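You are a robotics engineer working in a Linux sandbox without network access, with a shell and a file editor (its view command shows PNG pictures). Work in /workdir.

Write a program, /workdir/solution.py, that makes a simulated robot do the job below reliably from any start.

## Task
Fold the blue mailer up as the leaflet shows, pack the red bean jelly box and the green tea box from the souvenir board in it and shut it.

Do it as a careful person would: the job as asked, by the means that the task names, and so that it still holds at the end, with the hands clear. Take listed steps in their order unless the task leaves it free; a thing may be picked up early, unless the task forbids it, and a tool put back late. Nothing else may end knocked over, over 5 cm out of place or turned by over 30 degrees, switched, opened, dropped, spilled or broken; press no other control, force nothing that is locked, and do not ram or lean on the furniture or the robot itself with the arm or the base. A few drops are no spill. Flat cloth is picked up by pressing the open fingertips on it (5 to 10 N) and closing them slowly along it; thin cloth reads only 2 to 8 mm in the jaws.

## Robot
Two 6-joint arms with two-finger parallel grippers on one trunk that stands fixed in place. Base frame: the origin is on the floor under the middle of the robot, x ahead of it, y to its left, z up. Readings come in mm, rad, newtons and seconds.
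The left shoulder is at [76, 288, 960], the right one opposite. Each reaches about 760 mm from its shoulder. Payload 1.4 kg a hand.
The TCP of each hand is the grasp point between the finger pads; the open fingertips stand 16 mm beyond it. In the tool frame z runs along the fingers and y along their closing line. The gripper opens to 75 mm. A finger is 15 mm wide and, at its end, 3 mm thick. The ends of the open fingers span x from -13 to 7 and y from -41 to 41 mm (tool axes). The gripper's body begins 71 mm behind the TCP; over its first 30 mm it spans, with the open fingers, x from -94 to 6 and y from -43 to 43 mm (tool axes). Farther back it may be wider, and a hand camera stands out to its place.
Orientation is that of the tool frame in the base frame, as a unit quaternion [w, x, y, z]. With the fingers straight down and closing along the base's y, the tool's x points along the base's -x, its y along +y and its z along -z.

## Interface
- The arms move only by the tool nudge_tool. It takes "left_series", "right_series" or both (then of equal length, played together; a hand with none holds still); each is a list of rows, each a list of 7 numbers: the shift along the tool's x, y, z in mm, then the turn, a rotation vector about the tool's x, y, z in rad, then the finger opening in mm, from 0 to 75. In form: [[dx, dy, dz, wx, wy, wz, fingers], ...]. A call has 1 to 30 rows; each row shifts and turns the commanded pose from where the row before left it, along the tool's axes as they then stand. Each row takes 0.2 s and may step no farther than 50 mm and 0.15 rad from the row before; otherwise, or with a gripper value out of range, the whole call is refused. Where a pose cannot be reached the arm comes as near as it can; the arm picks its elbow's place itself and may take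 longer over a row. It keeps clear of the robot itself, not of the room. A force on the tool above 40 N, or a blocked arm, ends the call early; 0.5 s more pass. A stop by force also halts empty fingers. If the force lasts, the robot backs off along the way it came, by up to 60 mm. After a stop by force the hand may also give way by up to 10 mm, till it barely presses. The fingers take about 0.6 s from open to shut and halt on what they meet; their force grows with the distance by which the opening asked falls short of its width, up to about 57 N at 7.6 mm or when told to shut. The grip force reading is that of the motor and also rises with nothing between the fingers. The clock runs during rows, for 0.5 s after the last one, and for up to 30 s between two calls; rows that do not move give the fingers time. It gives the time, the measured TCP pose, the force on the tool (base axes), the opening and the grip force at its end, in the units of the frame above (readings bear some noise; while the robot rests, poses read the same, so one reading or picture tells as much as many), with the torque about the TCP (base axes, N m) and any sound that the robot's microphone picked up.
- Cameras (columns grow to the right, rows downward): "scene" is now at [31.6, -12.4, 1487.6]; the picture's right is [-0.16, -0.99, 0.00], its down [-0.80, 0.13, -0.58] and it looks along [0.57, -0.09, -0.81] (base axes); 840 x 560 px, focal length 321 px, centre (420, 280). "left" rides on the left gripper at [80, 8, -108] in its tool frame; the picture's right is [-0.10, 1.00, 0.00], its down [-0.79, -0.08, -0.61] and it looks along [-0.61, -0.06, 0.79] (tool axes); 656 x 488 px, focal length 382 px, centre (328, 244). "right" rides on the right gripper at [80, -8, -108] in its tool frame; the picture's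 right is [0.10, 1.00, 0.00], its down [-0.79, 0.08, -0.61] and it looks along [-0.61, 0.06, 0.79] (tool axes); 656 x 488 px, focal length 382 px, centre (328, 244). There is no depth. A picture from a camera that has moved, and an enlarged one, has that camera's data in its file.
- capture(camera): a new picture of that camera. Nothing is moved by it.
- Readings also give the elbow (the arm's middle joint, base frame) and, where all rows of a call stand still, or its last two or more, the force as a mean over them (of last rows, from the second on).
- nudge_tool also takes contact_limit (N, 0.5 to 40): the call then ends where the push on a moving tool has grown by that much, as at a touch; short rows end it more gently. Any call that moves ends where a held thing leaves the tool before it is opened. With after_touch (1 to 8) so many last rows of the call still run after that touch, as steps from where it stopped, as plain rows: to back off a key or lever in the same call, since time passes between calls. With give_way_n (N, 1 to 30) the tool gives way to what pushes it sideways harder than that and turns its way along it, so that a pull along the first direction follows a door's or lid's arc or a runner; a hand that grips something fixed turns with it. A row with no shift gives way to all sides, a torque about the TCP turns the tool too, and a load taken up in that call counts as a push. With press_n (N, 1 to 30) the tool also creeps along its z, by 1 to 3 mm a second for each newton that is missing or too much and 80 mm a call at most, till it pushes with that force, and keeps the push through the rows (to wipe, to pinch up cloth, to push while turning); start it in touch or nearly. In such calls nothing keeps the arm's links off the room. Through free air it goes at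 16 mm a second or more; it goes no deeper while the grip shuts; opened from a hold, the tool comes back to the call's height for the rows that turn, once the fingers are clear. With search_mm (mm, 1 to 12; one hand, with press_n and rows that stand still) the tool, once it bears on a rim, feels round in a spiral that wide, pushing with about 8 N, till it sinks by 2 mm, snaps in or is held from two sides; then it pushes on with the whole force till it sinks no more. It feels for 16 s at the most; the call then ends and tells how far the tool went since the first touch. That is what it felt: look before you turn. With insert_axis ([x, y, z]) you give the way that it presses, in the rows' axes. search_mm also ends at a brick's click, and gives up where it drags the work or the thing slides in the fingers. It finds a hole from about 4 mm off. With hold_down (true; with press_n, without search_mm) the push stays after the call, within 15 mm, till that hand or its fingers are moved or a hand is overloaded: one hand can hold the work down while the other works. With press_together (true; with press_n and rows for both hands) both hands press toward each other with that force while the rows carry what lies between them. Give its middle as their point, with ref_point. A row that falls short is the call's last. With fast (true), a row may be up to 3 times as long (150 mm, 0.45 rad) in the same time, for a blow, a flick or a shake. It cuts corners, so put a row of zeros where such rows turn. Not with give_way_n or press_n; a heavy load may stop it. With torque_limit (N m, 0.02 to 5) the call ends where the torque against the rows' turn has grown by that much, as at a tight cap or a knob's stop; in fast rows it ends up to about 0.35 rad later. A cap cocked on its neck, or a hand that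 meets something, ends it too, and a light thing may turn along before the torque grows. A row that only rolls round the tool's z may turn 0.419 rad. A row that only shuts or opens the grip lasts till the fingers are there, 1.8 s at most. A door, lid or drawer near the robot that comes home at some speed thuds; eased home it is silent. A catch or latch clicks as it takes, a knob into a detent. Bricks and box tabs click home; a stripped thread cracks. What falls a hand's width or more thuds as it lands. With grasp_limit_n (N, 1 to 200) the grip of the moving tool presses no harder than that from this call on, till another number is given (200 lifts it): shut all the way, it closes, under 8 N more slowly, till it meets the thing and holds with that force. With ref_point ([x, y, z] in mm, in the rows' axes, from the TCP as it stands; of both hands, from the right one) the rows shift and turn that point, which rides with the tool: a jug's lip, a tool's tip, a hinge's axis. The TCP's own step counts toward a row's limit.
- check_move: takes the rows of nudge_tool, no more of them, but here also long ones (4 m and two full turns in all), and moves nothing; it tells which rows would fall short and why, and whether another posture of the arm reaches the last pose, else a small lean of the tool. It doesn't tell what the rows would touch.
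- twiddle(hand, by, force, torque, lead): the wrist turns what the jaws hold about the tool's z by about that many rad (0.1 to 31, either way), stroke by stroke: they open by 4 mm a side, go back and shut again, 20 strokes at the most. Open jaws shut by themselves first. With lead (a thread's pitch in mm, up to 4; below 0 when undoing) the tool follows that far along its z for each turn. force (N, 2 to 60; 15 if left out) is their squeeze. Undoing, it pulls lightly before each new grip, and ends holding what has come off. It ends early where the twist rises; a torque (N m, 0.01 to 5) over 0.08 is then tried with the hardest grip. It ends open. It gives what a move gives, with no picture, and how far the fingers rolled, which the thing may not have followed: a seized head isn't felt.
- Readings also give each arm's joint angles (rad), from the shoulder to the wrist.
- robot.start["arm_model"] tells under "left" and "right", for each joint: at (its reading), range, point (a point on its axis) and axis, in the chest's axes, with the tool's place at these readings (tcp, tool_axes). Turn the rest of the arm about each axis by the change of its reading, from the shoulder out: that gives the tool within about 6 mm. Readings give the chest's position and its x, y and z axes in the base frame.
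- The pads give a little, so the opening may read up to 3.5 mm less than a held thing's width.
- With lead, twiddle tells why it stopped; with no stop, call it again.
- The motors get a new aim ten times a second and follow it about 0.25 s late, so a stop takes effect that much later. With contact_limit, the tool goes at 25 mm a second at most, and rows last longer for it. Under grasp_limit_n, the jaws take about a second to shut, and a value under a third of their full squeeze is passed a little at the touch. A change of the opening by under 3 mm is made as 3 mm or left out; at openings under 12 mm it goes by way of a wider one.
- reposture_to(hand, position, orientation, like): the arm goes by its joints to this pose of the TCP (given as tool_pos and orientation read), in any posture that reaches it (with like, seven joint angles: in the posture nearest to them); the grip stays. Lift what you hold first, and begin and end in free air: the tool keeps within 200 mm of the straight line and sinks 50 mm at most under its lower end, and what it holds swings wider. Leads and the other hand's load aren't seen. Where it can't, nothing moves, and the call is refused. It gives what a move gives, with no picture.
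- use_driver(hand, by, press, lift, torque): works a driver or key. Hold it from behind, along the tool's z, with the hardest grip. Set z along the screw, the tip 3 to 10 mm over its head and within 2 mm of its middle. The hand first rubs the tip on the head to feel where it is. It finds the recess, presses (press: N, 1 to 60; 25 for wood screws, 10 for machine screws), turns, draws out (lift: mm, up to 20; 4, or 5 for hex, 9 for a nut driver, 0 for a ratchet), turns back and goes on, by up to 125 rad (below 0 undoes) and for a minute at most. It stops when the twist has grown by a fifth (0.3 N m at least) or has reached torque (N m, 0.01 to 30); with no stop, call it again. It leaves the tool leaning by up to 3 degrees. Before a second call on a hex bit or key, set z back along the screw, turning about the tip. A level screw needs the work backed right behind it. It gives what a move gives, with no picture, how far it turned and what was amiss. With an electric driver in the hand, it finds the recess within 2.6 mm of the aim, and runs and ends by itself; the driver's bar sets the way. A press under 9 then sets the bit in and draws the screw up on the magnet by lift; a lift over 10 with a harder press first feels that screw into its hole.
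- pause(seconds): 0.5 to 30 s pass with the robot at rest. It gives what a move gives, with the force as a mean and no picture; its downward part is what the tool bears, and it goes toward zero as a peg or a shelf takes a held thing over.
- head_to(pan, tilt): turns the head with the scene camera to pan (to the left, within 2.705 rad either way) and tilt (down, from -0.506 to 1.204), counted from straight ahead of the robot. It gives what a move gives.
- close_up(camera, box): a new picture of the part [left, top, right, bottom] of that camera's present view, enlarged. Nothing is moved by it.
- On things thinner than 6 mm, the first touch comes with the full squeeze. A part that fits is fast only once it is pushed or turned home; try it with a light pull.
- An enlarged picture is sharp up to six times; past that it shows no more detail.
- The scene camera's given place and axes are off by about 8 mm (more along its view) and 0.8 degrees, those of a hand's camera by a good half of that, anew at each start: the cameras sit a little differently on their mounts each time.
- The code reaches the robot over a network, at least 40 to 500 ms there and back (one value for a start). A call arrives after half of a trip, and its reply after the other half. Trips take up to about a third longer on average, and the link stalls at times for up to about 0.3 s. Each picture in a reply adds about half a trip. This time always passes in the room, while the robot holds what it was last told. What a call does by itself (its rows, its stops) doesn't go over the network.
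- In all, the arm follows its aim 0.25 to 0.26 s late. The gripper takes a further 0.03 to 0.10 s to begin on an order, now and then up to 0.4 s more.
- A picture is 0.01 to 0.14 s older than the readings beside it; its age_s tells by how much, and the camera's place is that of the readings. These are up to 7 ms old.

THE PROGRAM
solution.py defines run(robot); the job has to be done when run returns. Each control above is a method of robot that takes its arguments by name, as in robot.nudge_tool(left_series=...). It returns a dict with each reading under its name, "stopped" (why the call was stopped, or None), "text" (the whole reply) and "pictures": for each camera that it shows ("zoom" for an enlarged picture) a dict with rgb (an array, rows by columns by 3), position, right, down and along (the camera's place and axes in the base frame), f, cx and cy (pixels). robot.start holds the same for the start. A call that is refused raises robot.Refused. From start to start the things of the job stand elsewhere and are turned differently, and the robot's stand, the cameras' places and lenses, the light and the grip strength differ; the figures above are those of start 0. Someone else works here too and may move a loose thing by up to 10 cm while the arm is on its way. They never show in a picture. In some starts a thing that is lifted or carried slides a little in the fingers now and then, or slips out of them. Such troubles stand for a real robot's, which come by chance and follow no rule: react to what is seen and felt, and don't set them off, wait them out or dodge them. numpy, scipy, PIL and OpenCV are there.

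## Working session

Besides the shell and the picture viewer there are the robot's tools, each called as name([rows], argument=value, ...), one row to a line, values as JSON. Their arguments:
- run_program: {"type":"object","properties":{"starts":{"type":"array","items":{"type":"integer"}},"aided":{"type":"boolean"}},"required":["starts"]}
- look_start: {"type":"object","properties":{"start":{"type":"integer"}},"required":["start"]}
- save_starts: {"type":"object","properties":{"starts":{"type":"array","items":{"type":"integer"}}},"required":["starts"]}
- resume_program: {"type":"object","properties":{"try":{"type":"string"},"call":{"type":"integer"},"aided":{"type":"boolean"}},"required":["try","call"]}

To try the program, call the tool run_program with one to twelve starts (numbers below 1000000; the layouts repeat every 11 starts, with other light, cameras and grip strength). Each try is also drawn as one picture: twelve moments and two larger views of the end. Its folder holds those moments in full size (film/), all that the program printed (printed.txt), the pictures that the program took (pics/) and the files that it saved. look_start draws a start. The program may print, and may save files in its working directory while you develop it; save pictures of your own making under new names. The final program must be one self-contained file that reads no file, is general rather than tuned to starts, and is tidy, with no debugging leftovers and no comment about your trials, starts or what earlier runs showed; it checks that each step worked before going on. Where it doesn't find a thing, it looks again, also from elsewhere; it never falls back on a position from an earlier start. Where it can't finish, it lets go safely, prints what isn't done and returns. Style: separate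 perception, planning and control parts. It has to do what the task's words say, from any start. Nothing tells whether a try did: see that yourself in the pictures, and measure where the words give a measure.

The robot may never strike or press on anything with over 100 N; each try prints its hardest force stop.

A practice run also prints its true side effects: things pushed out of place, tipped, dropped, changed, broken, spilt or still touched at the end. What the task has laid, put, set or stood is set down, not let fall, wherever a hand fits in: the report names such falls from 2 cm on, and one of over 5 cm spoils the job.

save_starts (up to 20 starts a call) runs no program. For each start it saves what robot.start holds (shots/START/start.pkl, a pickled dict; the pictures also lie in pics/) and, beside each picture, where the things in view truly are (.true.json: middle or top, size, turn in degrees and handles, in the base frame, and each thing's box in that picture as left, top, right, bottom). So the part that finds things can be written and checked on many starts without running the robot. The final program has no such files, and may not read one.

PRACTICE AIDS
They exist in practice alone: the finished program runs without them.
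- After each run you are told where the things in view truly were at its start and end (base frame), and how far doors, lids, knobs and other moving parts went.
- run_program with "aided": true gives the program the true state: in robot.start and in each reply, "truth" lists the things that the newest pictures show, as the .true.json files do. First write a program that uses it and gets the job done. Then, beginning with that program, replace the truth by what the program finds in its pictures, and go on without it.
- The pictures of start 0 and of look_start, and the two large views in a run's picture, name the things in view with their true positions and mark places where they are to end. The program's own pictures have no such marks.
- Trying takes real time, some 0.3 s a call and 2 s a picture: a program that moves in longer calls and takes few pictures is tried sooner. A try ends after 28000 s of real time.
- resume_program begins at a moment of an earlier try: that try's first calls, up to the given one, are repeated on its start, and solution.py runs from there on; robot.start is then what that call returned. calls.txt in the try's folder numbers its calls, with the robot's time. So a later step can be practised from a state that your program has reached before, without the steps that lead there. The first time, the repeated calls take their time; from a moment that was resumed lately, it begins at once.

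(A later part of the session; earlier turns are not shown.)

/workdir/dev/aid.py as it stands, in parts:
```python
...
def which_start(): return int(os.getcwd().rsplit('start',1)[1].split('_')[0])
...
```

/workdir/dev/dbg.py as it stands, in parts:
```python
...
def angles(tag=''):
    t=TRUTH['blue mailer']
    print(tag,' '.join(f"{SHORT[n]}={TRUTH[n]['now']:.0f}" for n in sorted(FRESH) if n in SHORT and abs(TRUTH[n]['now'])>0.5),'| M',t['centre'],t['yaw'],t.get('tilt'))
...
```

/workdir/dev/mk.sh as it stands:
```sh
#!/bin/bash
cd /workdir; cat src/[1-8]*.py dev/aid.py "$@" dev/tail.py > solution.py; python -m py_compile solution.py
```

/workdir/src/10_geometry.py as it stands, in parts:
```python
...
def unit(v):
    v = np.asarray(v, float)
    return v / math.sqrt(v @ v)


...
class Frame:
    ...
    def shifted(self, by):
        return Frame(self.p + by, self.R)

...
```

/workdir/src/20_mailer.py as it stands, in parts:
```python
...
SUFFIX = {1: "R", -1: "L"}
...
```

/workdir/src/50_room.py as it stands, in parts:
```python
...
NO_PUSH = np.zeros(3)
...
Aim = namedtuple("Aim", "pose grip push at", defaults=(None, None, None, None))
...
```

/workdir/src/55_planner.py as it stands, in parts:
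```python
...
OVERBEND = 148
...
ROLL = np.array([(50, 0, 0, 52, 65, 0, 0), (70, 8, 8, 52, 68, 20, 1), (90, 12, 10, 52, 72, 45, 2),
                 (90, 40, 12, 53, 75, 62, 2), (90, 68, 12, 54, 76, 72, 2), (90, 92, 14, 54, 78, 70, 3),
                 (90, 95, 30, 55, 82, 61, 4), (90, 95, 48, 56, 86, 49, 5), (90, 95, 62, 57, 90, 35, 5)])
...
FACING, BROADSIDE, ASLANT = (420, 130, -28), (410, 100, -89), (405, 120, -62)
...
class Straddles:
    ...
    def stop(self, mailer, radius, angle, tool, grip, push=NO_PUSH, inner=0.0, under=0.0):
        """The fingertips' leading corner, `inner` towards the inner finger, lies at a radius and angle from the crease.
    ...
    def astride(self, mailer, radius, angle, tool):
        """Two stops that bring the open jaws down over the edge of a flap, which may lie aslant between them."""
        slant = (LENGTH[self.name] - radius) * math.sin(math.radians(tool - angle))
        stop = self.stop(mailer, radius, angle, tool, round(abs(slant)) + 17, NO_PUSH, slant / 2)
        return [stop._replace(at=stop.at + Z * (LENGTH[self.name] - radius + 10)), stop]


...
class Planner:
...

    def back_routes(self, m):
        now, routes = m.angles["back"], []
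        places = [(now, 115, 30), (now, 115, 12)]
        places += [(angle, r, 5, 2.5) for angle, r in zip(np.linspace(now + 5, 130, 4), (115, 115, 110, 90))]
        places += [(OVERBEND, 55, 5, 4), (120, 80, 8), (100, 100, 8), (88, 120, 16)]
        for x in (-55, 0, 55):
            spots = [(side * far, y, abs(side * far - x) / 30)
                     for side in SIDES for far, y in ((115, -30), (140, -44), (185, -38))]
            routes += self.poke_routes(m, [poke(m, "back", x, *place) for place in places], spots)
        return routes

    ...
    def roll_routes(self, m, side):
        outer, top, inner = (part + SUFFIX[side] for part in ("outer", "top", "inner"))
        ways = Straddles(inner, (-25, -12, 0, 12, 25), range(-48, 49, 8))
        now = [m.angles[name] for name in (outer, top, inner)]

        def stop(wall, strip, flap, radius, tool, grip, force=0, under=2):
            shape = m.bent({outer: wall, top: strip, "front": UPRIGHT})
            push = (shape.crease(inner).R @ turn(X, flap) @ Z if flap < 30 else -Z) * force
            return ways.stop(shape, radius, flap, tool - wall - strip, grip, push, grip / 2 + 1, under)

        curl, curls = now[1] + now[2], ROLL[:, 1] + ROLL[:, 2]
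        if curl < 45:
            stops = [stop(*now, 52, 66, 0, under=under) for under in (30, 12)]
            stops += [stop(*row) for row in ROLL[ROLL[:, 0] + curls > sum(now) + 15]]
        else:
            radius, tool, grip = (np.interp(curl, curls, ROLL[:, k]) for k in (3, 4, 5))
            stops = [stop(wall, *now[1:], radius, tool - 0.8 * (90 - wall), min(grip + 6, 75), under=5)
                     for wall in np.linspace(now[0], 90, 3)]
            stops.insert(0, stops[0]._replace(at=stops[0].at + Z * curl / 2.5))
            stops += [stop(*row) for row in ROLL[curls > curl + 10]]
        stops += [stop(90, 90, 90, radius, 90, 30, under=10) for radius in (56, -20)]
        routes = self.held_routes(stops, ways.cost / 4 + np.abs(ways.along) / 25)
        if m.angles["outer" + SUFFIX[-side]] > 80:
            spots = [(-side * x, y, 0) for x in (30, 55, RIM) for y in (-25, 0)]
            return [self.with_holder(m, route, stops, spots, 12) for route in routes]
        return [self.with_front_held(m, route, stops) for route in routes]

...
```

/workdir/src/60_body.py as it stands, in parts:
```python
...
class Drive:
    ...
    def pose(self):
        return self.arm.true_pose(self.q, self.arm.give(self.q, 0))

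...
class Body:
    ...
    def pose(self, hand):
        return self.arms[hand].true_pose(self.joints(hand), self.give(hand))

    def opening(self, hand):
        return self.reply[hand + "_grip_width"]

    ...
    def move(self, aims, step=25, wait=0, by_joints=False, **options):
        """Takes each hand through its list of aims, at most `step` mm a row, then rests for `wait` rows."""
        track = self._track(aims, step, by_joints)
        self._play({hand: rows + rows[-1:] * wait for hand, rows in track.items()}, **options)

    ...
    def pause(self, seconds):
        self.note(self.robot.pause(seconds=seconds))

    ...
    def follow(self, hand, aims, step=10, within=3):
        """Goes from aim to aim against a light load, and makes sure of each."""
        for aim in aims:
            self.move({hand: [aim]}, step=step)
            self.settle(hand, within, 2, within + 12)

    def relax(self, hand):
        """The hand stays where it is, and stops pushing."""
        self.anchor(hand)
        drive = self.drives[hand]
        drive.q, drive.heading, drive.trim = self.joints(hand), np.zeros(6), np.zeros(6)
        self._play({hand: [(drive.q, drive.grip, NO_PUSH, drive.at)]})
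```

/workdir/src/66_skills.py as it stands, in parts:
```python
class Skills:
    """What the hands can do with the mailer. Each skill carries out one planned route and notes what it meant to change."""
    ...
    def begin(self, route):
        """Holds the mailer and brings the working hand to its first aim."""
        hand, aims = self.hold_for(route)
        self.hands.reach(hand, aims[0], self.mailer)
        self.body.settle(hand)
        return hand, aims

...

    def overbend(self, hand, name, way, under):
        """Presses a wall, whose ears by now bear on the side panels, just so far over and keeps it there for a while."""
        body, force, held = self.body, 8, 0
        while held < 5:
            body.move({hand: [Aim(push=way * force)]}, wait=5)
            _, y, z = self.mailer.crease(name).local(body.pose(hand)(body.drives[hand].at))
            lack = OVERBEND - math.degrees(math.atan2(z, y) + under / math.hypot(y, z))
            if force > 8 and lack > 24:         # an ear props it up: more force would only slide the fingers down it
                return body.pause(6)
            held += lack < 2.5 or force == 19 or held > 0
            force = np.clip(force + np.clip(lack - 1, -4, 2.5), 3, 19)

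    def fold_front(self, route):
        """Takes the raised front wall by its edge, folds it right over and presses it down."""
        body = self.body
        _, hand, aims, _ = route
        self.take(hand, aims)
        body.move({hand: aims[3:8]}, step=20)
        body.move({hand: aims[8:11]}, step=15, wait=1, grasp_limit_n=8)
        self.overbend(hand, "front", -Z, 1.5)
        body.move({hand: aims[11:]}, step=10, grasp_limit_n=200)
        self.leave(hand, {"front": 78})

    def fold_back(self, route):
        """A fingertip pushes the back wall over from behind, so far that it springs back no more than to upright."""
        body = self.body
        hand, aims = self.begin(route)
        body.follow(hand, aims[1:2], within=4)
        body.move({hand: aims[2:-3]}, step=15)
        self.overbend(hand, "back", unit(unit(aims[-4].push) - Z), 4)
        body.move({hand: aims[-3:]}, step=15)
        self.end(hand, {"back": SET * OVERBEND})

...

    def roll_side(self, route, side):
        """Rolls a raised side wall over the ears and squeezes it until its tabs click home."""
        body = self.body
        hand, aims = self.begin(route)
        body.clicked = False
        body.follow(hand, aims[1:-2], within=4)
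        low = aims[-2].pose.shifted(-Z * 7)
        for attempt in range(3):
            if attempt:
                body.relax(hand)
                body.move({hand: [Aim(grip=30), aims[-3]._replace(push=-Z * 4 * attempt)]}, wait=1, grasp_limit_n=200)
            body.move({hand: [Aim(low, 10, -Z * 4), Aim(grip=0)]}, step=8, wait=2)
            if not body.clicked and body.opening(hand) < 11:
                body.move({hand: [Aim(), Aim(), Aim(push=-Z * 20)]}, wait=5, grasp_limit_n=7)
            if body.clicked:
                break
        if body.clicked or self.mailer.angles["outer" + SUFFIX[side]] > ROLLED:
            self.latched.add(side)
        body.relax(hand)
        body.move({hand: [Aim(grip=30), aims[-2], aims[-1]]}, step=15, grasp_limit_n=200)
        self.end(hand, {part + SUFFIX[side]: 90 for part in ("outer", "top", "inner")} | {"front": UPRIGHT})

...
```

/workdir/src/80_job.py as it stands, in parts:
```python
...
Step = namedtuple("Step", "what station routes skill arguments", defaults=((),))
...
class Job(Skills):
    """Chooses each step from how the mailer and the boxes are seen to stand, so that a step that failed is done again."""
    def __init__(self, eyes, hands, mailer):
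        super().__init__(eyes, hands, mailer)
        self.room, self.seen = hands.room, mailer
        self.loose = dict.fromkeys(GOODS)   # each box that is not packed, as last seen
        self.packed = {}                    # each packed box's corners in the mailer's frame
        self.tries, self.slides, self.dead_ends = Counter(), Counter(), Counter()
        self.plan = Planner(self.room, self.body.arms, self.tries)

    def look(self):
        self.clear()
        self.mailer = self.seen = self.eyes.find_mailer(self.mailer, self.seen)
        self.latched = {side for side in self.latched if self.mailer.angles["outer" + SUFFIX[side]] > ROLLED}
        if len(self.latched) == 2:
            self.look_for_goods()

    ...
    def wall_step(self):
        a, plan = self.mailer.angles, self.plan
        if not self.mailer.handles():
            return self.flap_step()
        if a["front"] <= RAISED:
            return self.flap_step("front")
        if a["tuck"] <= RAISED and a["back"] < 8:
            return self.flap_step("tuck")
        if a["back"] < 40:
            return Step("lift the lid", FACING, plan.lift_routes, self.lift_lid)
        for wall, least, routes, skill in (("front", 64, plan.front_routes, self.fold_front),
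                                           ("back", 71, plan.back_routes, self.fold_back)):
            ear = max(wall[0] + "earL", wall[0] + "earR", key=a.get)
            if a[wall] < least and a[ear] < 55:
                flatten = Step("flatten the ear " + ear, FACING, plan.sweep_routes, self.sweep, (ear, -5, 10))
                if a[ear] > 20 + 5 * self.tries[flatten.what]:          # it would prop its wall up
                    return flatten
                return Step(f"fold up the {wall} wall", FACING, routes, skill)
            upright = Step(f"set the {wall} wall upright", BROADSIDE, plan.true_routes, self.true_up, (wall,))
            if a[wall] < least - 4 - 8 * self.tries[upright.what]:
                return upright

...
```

```bash
cd /workdir && cat src/62_hands.py; sed -n 860,890p runs/091_start3012/calls.txt | tr '\n' ';'; ls runs/091_start3012/*.pkl | grep fail | tail -3; ls runs/091_start3012/film
```

```text
class Hands:
    """Takes the hands to and from their work round what is in the way."""

    def __init__(self, body, room):
        self.body, self.room = body, room

    def solid(self, hand):
        """The other arm as it stands."""
        drive = self.body.drives[OTHER[hand]]
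        return arm_solid(drive.arm, [Aim(drive.pose, drive.grip, drive.push, drive.at)])

    def travel(self, hand, pose, grip, mailer):
        self.body.check_command(hand)
        drive = self.body.drives[hand]
        drive.trim = np.zeros(6)
        way = self.room.way(drive.arm, drive.pose, pose, min(grip, drive.grip), mailer.card(), self.solid(hand))
        first = drive.arm.true_pose((drive.q + drive.arm.solve(way[0])[0]) / 2, drive.arm.give(drive.q, 0))
        self.body.move({hand: [Aim(first, None, NO_PUSH)] + [Aim(pose, grip) for pose in way]}, step=35, by_joints=True)

    def carry(self, hand, pose, load, mailer):
        drive = self.body.drives[hand]
        drive.trim = np.zeros(6)
        _, way = self.room.carry_way(drive.arm, drive.pose, pose, mailer.card(), self.solid(hand), load)
        if not way:
            raise Trouble(f"the {hand} arm has no free way for its load")
        self.body.move({hand: [Aim(pose) for pose in way]})
        self.body.settle(hand)

    def standoff(self, hand, pose, grip, mailer):
        return self.room.standoff(self.body.arms[hand], pose, grip, mailer.card(), self.solid(hand))

    def reach(self, hand, aim, mailer, exactly=False):
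        """Comes to an aim; the last bit is straight and slow."""
        off = self.standoff(hand, aim.pose, aim.grip, mailer)
        self.travel(hand, off, aim.grip, mailer)
        if exactly:
            self.body.move({hand: [Aim(aim.pose.towards(off, 0.25))]}, step=12)
            self.body.settle(hand)
        self.body.move({hand: [aim._replace(push=NO_PUSH), aim]}, step=4 if exactly else 10)

    def leave(self, hand, mailer):
        drive = self.body.drives[hand]
        self.body.move({hand: [Aim(None, None, NO_PUSH), Aim(self.standoff(hand, drive.pose, drive.grip, mailer))]}, step=12)

    def park(self, hand, mailer):
        arm = self.body.arms[hand]
        pose = arm.true_pose(np.array([0.7 * arm.side, 0.1, 1.7, 1.2, 0, 0]))
        if np.linalg.norm(self.body.drives[hand].pose.p - pose.p) > 10:
            self.travel(hand, pose, self.body.drives[hand].grip, mailer)
860 1501.1 s close_up;861 1502.3 s nudge_tool;862 1503.1 s nudge_tool;863 1504.3 s nudge_tool;864 1504.4 s capture;865 1504.5 s close_up;866 1505.7 s nudge_tool;867 1505.8 s capture;868 1505.9 s capture;869 1506.0 s capture;870 1506.1 s capture;871 1506.2 s close_up;872 1507.0 s reposture_to;873 1507.8 s nudge_tool;874 1508.9 s nudge_tool;875 1511.2 s nudge_tool;876 1511.9 s reposture_to;877 1512.7 s nudge_tool;878 1514.0 s nudge_tool;879 1514.9 s nudge_tool;880 1517.2 s nudge_tool;881 1522.3 s nudge_tool;882 1523.1 s reposture_to;883 1529.0 s nudge_tool;884 1530.0 s nudge_tool;885 1530.0 s capture;886 1530.1 s close_up;887 1534.1 s close_up;888 1537.7 s close_up;889 1542.6 s head_to;890 1544.1 s pause;runs/091_start3012/failright_0099.pkl
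runs/091_start3012/failright_0141.pkl
runs/091_start3012/failright_0870.pkl
00_0s.png
01_92s.png
02_168s.png
03_342s.png
04_486s.png
05_707s.png
06_883s.png
07_1127s.png
08_1267s.png
09_1409s.png
10_1544s.png
11_1598s.png
```

```bash
cd /workdir && cat src/60_body.py
```

```text
# ---------------------------------------------------------------------------
# Control
# ---------------------------------------------------------------------------
class Drive:
    """Turns aims of one hand into rows, leading each soft joint by its friction and by the wanted push."""

    def __init__(self, arm, reply):
        self.arm = arm
        self.grip = float(np.clip(reply[arm.hand + "_grip_width"], 0, 75))
        self.anchor(reply)

    def anchor(self, reply):
        self.q = self.arm.joints(reply)
        self.command = self.q.copy()
        self.heading = np.zeros(6)
        self.trim = np.zeros(6)
        self.push, self.at = NO_PUSH, TIP

    @property
    def pose(self):
        return self.arm.true_pose(self.q, self.arm.give(self.q, 0))

    def lead(self, q, grip, push, at):
        """The joint command under which the arm comes to q and exerts the push."""
        arm = self.arm
        self.heading = np.clip(self.heading + (q - self.q) / 0.002, -1, 1)
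        self.q, self.grip, self.push, self.at = q, grip, push, at
        return q + (arm.FRICTION + arm.BACKLASH) * self.heading + self.trim + arm.push_torques(q, push, at) / arm.STIFFNESS

    def rows_needed(self, command):
        step = self.arm.read_pose(self.command).inverse() @ self.arm.read_pose(command)
        return max(1, math.ceil(np.linalg.norm(step.p) / 46), math.ceil(np.linalg.norm(to_rotvec(step.R)) / 0.14))

    def rows_to(self, command, count):
        poses = [self.arm.read_pose(q) for q in np.linspace(self.command, command, count + 1)]
        self.command = command
        steps = [a.inverse() @ b for a, b in zip(poses, poses[1:])]
        return [[*step.p, *to_rotvec(step.R), self.grip] for step in steps]


class Body:
    """Moves the arms to true poses and keeps the latest readings."""

    def __init__(self, robot):
        self.robot = robot
        self.reply = robot.start
        self.clicked = False
        self.adrift = set()
        self.arms = {hand: Arm(hand) for hand in HANDS}
        self.drives = {hand: Drive(self.arms[hand], robot.start) for hand in HANDS}

    def note(self, reply):
        if "left_joint angles" in reply:
            self.reply = reply
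        if "click" in reply.get("heard", ""):
            self.clicked = True
        return reply

    def joints(self, hand):
        return self.arms[hand].joints(self.reply)

    def give(self, hand):
        q = self.joints(hand)
        return self.arms[hand].give(q, np.tanh((self.drives[hand].command - q) / 0.003))

    def pose(self, hand):
        return self.arms[hand].true_pose(self.joints(hand), self.give(hand))

    def opening(self, hand):
        return self.reply[hand + "_grip_width"]

    def nearest_hands(self, point):
        return sorted(HANDS, key=lambda hand: np.linalg.norm(self.arms[hand].foot - point))

    def _solve(self, hand, pose):
        q, margin = self.arms[hand].solve(pose)
        if margin < 0.01:
            raise Trouble(f"a pose is out of the {hand} arm's reach")
        return q

    def _track(self, aims, step, by_joints):
        """Per hand, the joint angles, opening and push of each row; the hands pass their aims together."""
        state = {hand: Aim(d.pose, d.grip, d.push, d.at) for hand, d in self.drives.items() if hand in aims}
        track = {hand: [] for hand in aims}
        for k in range(max(map(len, aims.values()))):
            legs = {}
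            for hand, old in state.items():
                new = aims[hand][min(k, len(aims[hand]) - 1)]
                state[hand] = Aim(*(a if b is None else b for a, b in zip(old, new)))
                legs[hand] = (old, state[hand])
            ends = {hand: [self.arms[hand].solve(a.pose)[0], self._solve(hand, b.pose)] for hand, (a, b) in legs.items()}
            count = 1
            for hand, (a, b) in legs.items():
                length = max(np.linalg.norm(b.pose.p - a.pose.p), 300 * np.linalg.norm(to_rotvec(a.pose.R.T @ b.pose.R)))
                if by_joints:
                    way = [self.arms[hand].read_pose(q) for q in np.linspace(*ends[hand], 9)]
                    length = 8 * max(max(np.linalg.norm(u.p - v.p), 300 * np.linalg.norm(to_rotvec(u.R.T @ v.R)))
                                     for u, v in zip(way, way[1:]))
                count = max(count, math.ceil(length / step), math.ceil(np.linalg.norm(np.subtract(b.push, a.push)) / 4))
            for share in np.arange(1, count + 1) / count:
                for hand, (a, b) in legs.items():
                    q0, q1 = ends[hand]
                    q = q0 + (q1 - q0) * share if by_joints else self._solve(hand, a.pose.towards(b.pose, share))
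                    track[hand].append((q, b.grip, a.push + np.subtract(b.push, a.push) * share, b.at))
        return track

    def _play(self, track, **options):
        """Sends the track in calls. A call that ends because the card left the jaws goes on from there."""
        done, total = 0, max(map(len, track.values()))
        while done < total:
            rows, origins = {hand: [] for hand in track}, []
            while done < total and len(origins) < 26:
                commands = {hand: self.drives[hand].lead(*track[hand][done]) for hand in track}
                count = max(self.drives[hand].rows_needed(command) for hand, command in commands.items())
                for hand, command in commands.items():
                    rows[hand] += self.drives[hand].rows_to(command, count)
                origins += [done] * count
                done += 1
            try:
                reply = self.note(self.robot.nudge_tool(**{hand + "_series": rows[hand] for hand in rows}, **options))
            except self.robot.Refused as refusal:
                self.adrift.update(rows)
                raise Trouble(f"a move was refused: {refusal}") from refusal
            if reply["stopped"]:
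                for hand, drive in self.drives.items():
                    if hand not in track and drive.push.any():
                        track[hand] = [(drive.q, drive.grip, drive.push, drive.at)] * total
                    drive.anchor(reply)
                row = re.search(r"row (\d+)", reply["stopped"])
                if "left the tool" not in reply["stopped"] or not row:
                    self.adrift.update(HANDS)
                    raise Trouble("a move ended early: " + reply["stopped"])
                done = origins[min(int(row[1]), len(origins)) - 1]
            for key in (key for key in reply if "out of reach" in key):
                short = [hand for hand in HANDS if hand in key]
                self.adrift.update(short)
                for hand in short:
                    self.arms[hand].barred.append(self.joints(hand))
                lack = max(map(float, re.findall(r"short by ([\d.]+) mm", str(reply[key]))), default=math.inf)
                if lack > 12 or any(np.linalg.norm(self.miss(hand)) > 30 for hand in short):
                    raise Trouble(f"{key}: {reply[key]}")

    def anchor(self, hand):
        """After a move that fell short, sets the robot's command to where the hand is, so that it is known again."""
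        if hand in self.adrift:
            place, axes, joints = (self.reply[hand + key] for key in ("_tool_pos", "_orientation", "_joint angles"))
            self.drives[hand].anchor(self.reply)
            with suppress(self.robot.Refused):
                self.note(self.robot.reposture_to(hand=hand, position=place, orientation=axes, like=joints))
                self.adrift.remove(hand)

    def check_command(self, hand):
        """In free air, the joints trail their command by no more than their friction."""
        if np.any(np.abs(self.drives[hand].command - self.joints(hand)) > Arm.FRICTION + 0.012):
            self.adrift.add(hand)
        self.anchor(hand)

    def move(self, aims, step=25, wait=0, by_joints=False, **options):
        """Takes each hand through its list of aims, at most `step` mm a row, then rests for `wait` rows."""
        track = self._track(aims, step, by_joints)
        self._play({hand: rows + rows[-1:] * wait for hand, rows in track.items()}, **options)

    def press(self, hand, push, most=33):
        """Builds up a push as far as the force reading allows; returns the share of it that is on."""
        for share in (0.6, 0.74, 0.87, 1):
            self.move({hand: [Aim(push=push * share)]})
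            if np.linalg.norm(self.reply[hand + "_force"]) * (1 + 0.13 / share) > most:
                break
        return share

    def pause(self, seconds):
        self.note(self.robot.pause(seconds=seconds))

    def miss(self, hand):
        """How far the fingertips are from their aim."""
        return self.pose(hand)(TIP) - self.drives[hand].pose(TIP)

    def settle(self, hand, within=1.5, rounds=4, most=14):
        """In free air or against a light load, takes out what the joints still lack."""
        drive = self.drives[hand]
        for _ in range(rounds):
            if np.linalg.norm(self.miss(hand)) < within:
                break
            lack = drive.q + drive.arm.give(drive.q, 0) - self.joints(hand) - self.give(hand)
            drive.heading = np.clip(drive.heading + np.clip(lack / 0.004, -0.7, 0.7), -1, 1)
            drive.trim = np.clip(drive.trim + 0.7 * lack, -0.04, 0.04)
            self._play({hand: [(drive.q, drive.grip, drive.push, drive.at)]})
        if np.linalg.norm(self.miss(hand)) > most:
            raise Trouble(f"the {hand} hand is held up")

    def follow(self, hand, aims, step=10, within=3):
        """Goes from aim to aim against a light load, and makes sure of each."""
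        for aim in aims:
            self.move({hand: [aim]}, step=step)
            self.settle(hand, within, 2, within + 12)

    def relax(self, hand):
        """The hand stays where it is, and stops pushing."""
        self.anchor(hand)
        drive = self.drives[hand]
        drive.q, drive.heading, drive.trim = self.joints(hand), np.zeros(6), np.zeros(6)
        self._play({hand: [(drive.q, drive.grip, NO_PUSH, drive.at)]})
```

```bash
cd /workdir && cp -r src dev/src_ctx16a && python - <<'E'
import re
def sub(f,a,b):
    s=open(f).read(); assert s.count(a)==1,(f,a,s.count(a)); open(f,'w').write(s.replace(a,b))
P='src/55_planner.py'; S='src/66_skills.py'; J='src/80_job.py'
sub(P,'''    def back_routes(self, m):
''','''    def back_routes(self, m, bend):
''')
sub(P,'places += [(OVERBEND, 55, 5, 4),','places += [(min(bend, OVERBEND + 3), 55, 5, 4),')
sub(P,'''        else:
            radius, tool, grip = (np.interp(curl, curls, ROLL[:, k]) for k in (3, 4, 5))
            stops = [stop(wall, *now[1:], radius, tool - 0.8 * (90 - wall), min(grip + 6, 75), under=5)
                     for wall in np.linspace(now[0], 90, 3)]
            stops.insert(0, stops[0]._replace(at=stops[0].at + Z * curl / 2.5))
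            stops += [stop(*row) for row in ROLL[curls > curl + 10]]
''','''        else:                                   # its creases are slack by now, so the outer finger must keep it upright
            stops = [stop(wall, *[min(curl, 107, 178 - wall) / 2] * 2, 54, 68 - 0.55 * (90 - wall), grip, under=5)
                     for wall, grip in zip(np.linspace(now[0], 90, 3), (75, 65, 65))]
            stops.insert(0, stops[0]._replace(at=stops[0].at + Z * min(curl, 107) / 2.5))
            stops += [stop(*row, round(0.91 * grip), force) for *row, grip, force in ROLL[curls > 100]]
''')
sub(S,'''    def overbend(self, hand, name, way, under):''','''    def overbend(self, hand, name, bend, way, under):''')
sub(S,'lack = OVERBEND - math.degrees','lack = bend - math.degrees')
sub(S,'self.overbend(hand, "front", -Z, 1.5)','self.overbend(hand, "front", OVERBEND, -Z, 1.5)')
sub(S,'def fold_back(self, route):','def fold_back(self, route, bend):')
sub(S,'self.overbend(hand, "back", unit(','self.overbend(hand, "back", bend, unit(')
sub(S,'''    def roll_side(self, route, side):
        """Rolls a raised side wall over the ears and squeezes it until its tabs click home."""
        body = self.body
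        hand, aims = self.begin(route)
        body.clicked = False
        body.follow(hand, aims[1:-2], within=4)
        low = aims[-2].pose.shifted(-Z * 7)
        for attempt in range(3):
            if attempt:
                body.relax(hand)
                body.move({hand: [Aim(grip=30), aims[-3]._replace(push=-Z * 4 * attempt)]}, wait=1, grasp_limit_n=200)
            body.move({hand: [Aim(low, 10, -Z * 4), Aim(grip=0)]}, step=8, wait=2)
            if not body.clicked and body.opening(hand) < 11:
                body.move({hand: [Aim(), Aim(), Aim(push=-Z * 20)]}, wait=5, grasp_limit_n=7)
            if body.clicked:
                break
''','''    def squeeze(self, hand, astride, low):
        """Squeezes a rolled side wall and pushes it down until its tabs click home."""
        body = self.body
        for attempt in range(3):
            if attempt:
                body.relax(hand)
                body.move({hand: [Aim(grip=30), astride._replace(push=-Z * 4 * attempt)]}, wait=1, grasp_limit_n=200)
            body.move({hand: [Aim(low, 10, -Z * 4), Aim(grip=0)]}, step=8, wait=2)
            if not body.clicked and body.opening(hand) < 11:
                body.move({hand: [Aim(), Aim(), Aim(push=-Z * 20)]}, wait=5, grasp_limit_n=7)
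            if body.clicked:
                return

    def roll_side(self, route, side):
        """Rolls a raised side wall over the ears and latches it."""
        body = self.body
        hand, aims = self.begin(route)
        body.clicked = False
        body.follow(hand, aims[1:-2], within=4)
        with suppress(Trouble):                 # in any case the jaws have to come off the wall straight up
            self.squeeze(hand, aims[-3], aims[-2].pose.shifted(-Z * 7))
''')
sub(J,'''        self.tries, self.slides, self.dead_ends = Counter(), Counter(), Counter()
''','''        self.back_set = 0.0                 # the back wall's best angle so far; it won't stay at a greater one
        self.tries, self.slides, self.dead_ends = Counter(), Counter(), Counter()
''')
sub(J,'''        self.latched = {side for side in self.latched if''','''        self.back_set = max(self.back_set, self.mailer.angles["back"])
        self.latched = {side for side in self.latched if''')
sub(J,'''        for wall, least, routes, skill in (("front", 64, plan.front_routes, self.fold_front),
                                           ("back", 71, plan.back_routes, self.fold_back)):
            ear = max(wall[0] + "earL", wall[0] + "earR", key=a.get)
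            if a[wall] < least and a[ear] < 55:
                flatten = Step("flatten the ear " + ear, FACING, plan.sweep_routes, self.sweep, (ear, -5, 10))
                if a[ear] > 20 + 5 * self.tries[flatten.what]:          # it would prop its wall up
                    return flatten
                return Step(f"fold up the {wall} wall", FACING, routes, skill)
''','''        front = Step("fold up the front wall", FACING, plan.front_routes, self.fold_front)
        back = Step("fold up the back wall", FACING, plan.back_routes, self.fold_back, (OVERBEND,))
        if 78 < self.back_set < 86.5 and 0 < self.tries[back.what] < 3:     # its ears would stand too high for the side walls
            return back._replace(arguments=(OVERBEND + 5 * self.tries[back.what],))
        for wall, least, fold in (("front", 64, front), ("back", 71, back)):
            ear = max(wall[0] + "earL", wall[0] + "earR", key=a.get)
            if a[wall] < least and a[ear] < 55:
                flatten = Step("flatten the ear " + ear, FACING, plan.sweep_routes, self.sweep, (ear, -5, 10))
                return flatten if a[ear] > 20 + 5 * self.tries[flatten.what] else fold      # an ear would prop its wall up
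''')
E
sed -i 's/places += \[(min(bend, OVERBEND + 3), 55, 5, 4),/places += [(bend, 55, 5, 4),/' src/55_planner.py; grep -n "(bend, 55" src/55_planner.py; awk 'length>127' src/*.py | head; cat dev/mockall.sh; sed -n 1,200p dev/mock.py | cut -c1-220 | head -60
```

```text
205:        places += [(bend, 55, 5, 4), (120, 80, 8), (100, 100, 8), (88, 120, 16)]
cd /workdir; (OMP_NUM_THREADS=1 python dev/mock.py 0 1 2 3 4 5 > /tmp/m0.txt 2>&1 &  OMP_NUM_THREADS=1 python dev/mock.py 6 7 8 9 10 > /tmp/m1.txt 2>&1; wait); cat /tmp/m0.txt /tmp/m1.txt | cut -c1-700
# kinematic dry run of the whole job: python dev/mock.py start...
import sys,os,time,glob,json,pickle,traceback
ARGS=sys.argv[1:]
for f in sorted(glob.glob('/workdir/src/[1-8]*.py'))+['/workdir/dev/aid.py']: exec(compile(open(f).read(),f,'exec'))
os.chdir('/workdir/tmp'); print=_print
class Mock:
    class Refused(Exception): pass
    def __init__(s,n):
        s.start=pickle.load(open(f'/workdir/shots/{n}/start.pkl','rb')); s.r=dict(s.start); s.arms={h:Arm(h) for h in HANDS}; s.t=0; s.n=0; import hashlib; s.h=hashlib.md5()
        for t in json.load(open(f'/workdir/shots/{n}/pics/000_scene.true.json'))['things']: TRUTH[t['name'].replace('blue mailer ','')]=t
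    def nudge_tool(s,**k):
        s.h.update(repr({a:np.round(b,3).tolist() for a,b in k.items()}).encode()); s.n+=1; s.t+=0.7+0.2*max(len(k.get(h+'_series',[])) for h in HANDS); s.r=dict(s.r,stopped=None)
        for h,a in s.arms.items():
            P=a.read_pose(a.joints(s.r)); assert len(k.get(h+'_series',[]))<=30
            for r in k.get(h+'_series',[]):
                assert np.linalg.norm(r[:3])<=50 and np.linalg.norm(r[3:6])<=.15 and 0<=r[6]<=75,r
                P=P@Frame(r[:3],from_rotvec(r[3:6])); q,m,_=a.postures(P.p[None],P.R[None]); q=q[0]; z=a.side
                if m[0]<-0.02: print('  MOCK beyond limit',h,s.n,m,q)
                s.r[h+'_joint angles']=[-z*q[0],q[1],0,q[2],q[3],z*q[4]+math.pi/2,-z*q[5]]; s.r[h+'_grip_width']=max(r[6],2)
        return s.r
    def capture(s,**k): return s.r
    def pause(s,seconds): s.t+=seconds; return s.r
def begin(robot):
    _mod(); job,T,G=pickle.load(open(min(glob.glob(f'/workdir/runs/083_start{22+int(n)}/ck_*.pkl'),key=lambda f:int(f.split('_')[-1][:-4])),'rb')); TRUTH.clear(); TRUTH.update(T); DEV['G']=G
    b=Body(robot); j=Job(Eyes(b),Hands(b,job.room),Mailer(job.mailer.frame)); j.loose=job.loose; return j
def mark(s,tag,*a,**k):
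    if tag.startswith('STEP'):
        w,c=tag[5:].split(':'); w=w.split(); c=c.split(); (float(c[2])>6 or 'flatten' in w) and print(f"{w[0][:3]}-{w[-1][:5]}:{c[0][0]}{float(c[1]):.0f}"+(f'+{float(c[2])-float(c[1]):.0f}' if float(c[2])>float(c[1])+1 e
Skills.mark=mark; Job.look=lambda s:s.clear(); Job.look_for_goods=lambda s:0; Eyes.is_under_hand=lambda *a:True; Skills.check_held=lambda *a:0
def board_gap(m,way):
    t=TRUTH['souvenir board']; B=DEV['G']@Frame(t.get('top',t.get('centre')),turn(Z,t['yaw'])); c=m.frame.local(m.card().points); c=c[c[:,2]<20]
    return min((np.abs(B.local(f(c))[:,:2])-np.array(t['size'][:2])/2).max(1).min() for f in way)
_sl=Skills.slide
def _s(s,*a):
    _sl(s,*a)
    if s.mailer.angles['fearL']==19: s.mailer=s.mailer.bent({'fearL':36})
def _s0(s,m,w): g=w[-1]; print(f'({g.p[0]:.0f},{g.p[1]:.0f},{yaw_of(g):.0f}|{board_gap(m,w):.0f})',end=' '); return _slide(s,m,w)
Skills.slide=_s; Planner.slide_route=_s0
_pack=Skills.pack
def _p(s,route,good,x): _pack(s,route,good,x); s.packed[good.name]=s.loose.pop(good.name)._replace(frame=Frame(x,turn(Z,90))).corners()
Skills.pack=_p
_carry=Hands.carry
def _w(s,hand,pose,load,m):
    d=s.body.drives[hand]; t=time.time(); c,w=s.room.carry_way(d.arm,d.pose,pose,m.card(),s.solid(hand),load); T=cKDTree(m.card().points)
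    if w: print(f'carry {c:.0f} z',round(max(p(TIP)[2]-s.room.table for p in w)),'gap',round(min(T.query(p(load))[0].min() for p in w)),round(min(T.query(p(hand_skin(40)))[0].min() for p in w)),f'{time.time()-t:.1f}s',en
    _carry(s,hand,pose,load,m)
Hands.carry=_w
_shut=Skills.shut
def _sh(s,r): _shut(s,r); s.pressed_home=True
Skills.shut=_sh
Body.clicked=property(lambda s:True,lambda s,v:None); Body.miss=lambda s,h:np.zeros(3); TRIES=5
for n in ARGS:
    r=Mock(int(n)); t=time.time(); print('start',n,end=' ')
    try: begin(r).work(); print('ok',end=' ')
    except Exception as e: print('EXC',repr(e)[:200],[(f.name,f.lineno) for f in traceback.extract_tb(e.__traceback__)][1:])
    print(f'{r.n} calls {r.t:.0f}s cpu {time.time()-t:.0f}',r.h.hexdigest()[:8])
```

```bash
cd /workdir && sed -i 's/if 78 < self.back_set < 86.5 and/if 71 < self.back_set < 86.5 and/' src/80_job.py && cat > dev/e47.py <<'E'
DEV['marks']=False; DEV['cap']=3000
_roll=Skills.roll_side
def _r(self,route,side):
    DEV['first']=self.tries["roll the side wall "+SUFFIX[side]]==1 and which_start()>3012
    DEV['marks']=self.tries["roll the side wall "+SUFFIX[side]]>1
    try: _roll(self,route,side)
    finally: DEV['marks']=False
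Skills.roll_side=_r
_sq=Skills.squeeze
def _q(self,hand,astride,low):
    if not DEV['first']: return _sq(self,hand,astride,low)
    self.body.move({hand:[Aim(low.shifted(Z*7),16,NO_PUSH)]},step=8,wait=2); self.body.pause((2,10)[which_start()%2])
Skills.squeeze=_q
def _stop(self): raise Halt
Job.pack_step=_stop
E
bash dev/mockall.sh | cut -c1-60,400-700 | head -12; bash dev/mk.sh dev/e47.py && echo ok
```

```text
start 0 rai-tuck:linf (465,130,-28|48) lif-lid:l7 fol-bearL:
start 1 rai-tuck:linf (420,155,-28|9) fol-bearL:l67 (410,125
start 2 rai-tuck:linf (420,180,-21|23) fol-bearL:linf (410,1
start 3 rai-tuck:linf (465,105,-28|78) fol-bearL:l13 (425,10
start 4 rai-tuck:linf (465,130,-28|-2) lif-lid:l7 fol-bearL:
start 5 rai-tuck:linf (420,155,-28|23) fol-bearL:l67 (410,12
start 6 lif-lid:linf (420,180,-21|28) fol-bearL:linf (395,25
start 7 rai-front:linf (435,180,-28|47) lif-lid:l6 fla-fearL
start 8 rai-front:linf (480,130,-28|56) lif-lid:l7 fla-fearL
start 9 rai-tuck:linf (390,280,-28|22) lif-lid:l7 fol-wall:l
start 10 rai-tuck:linf (420,230,-21|5) fol-bearL:linf (410,1
ok
```

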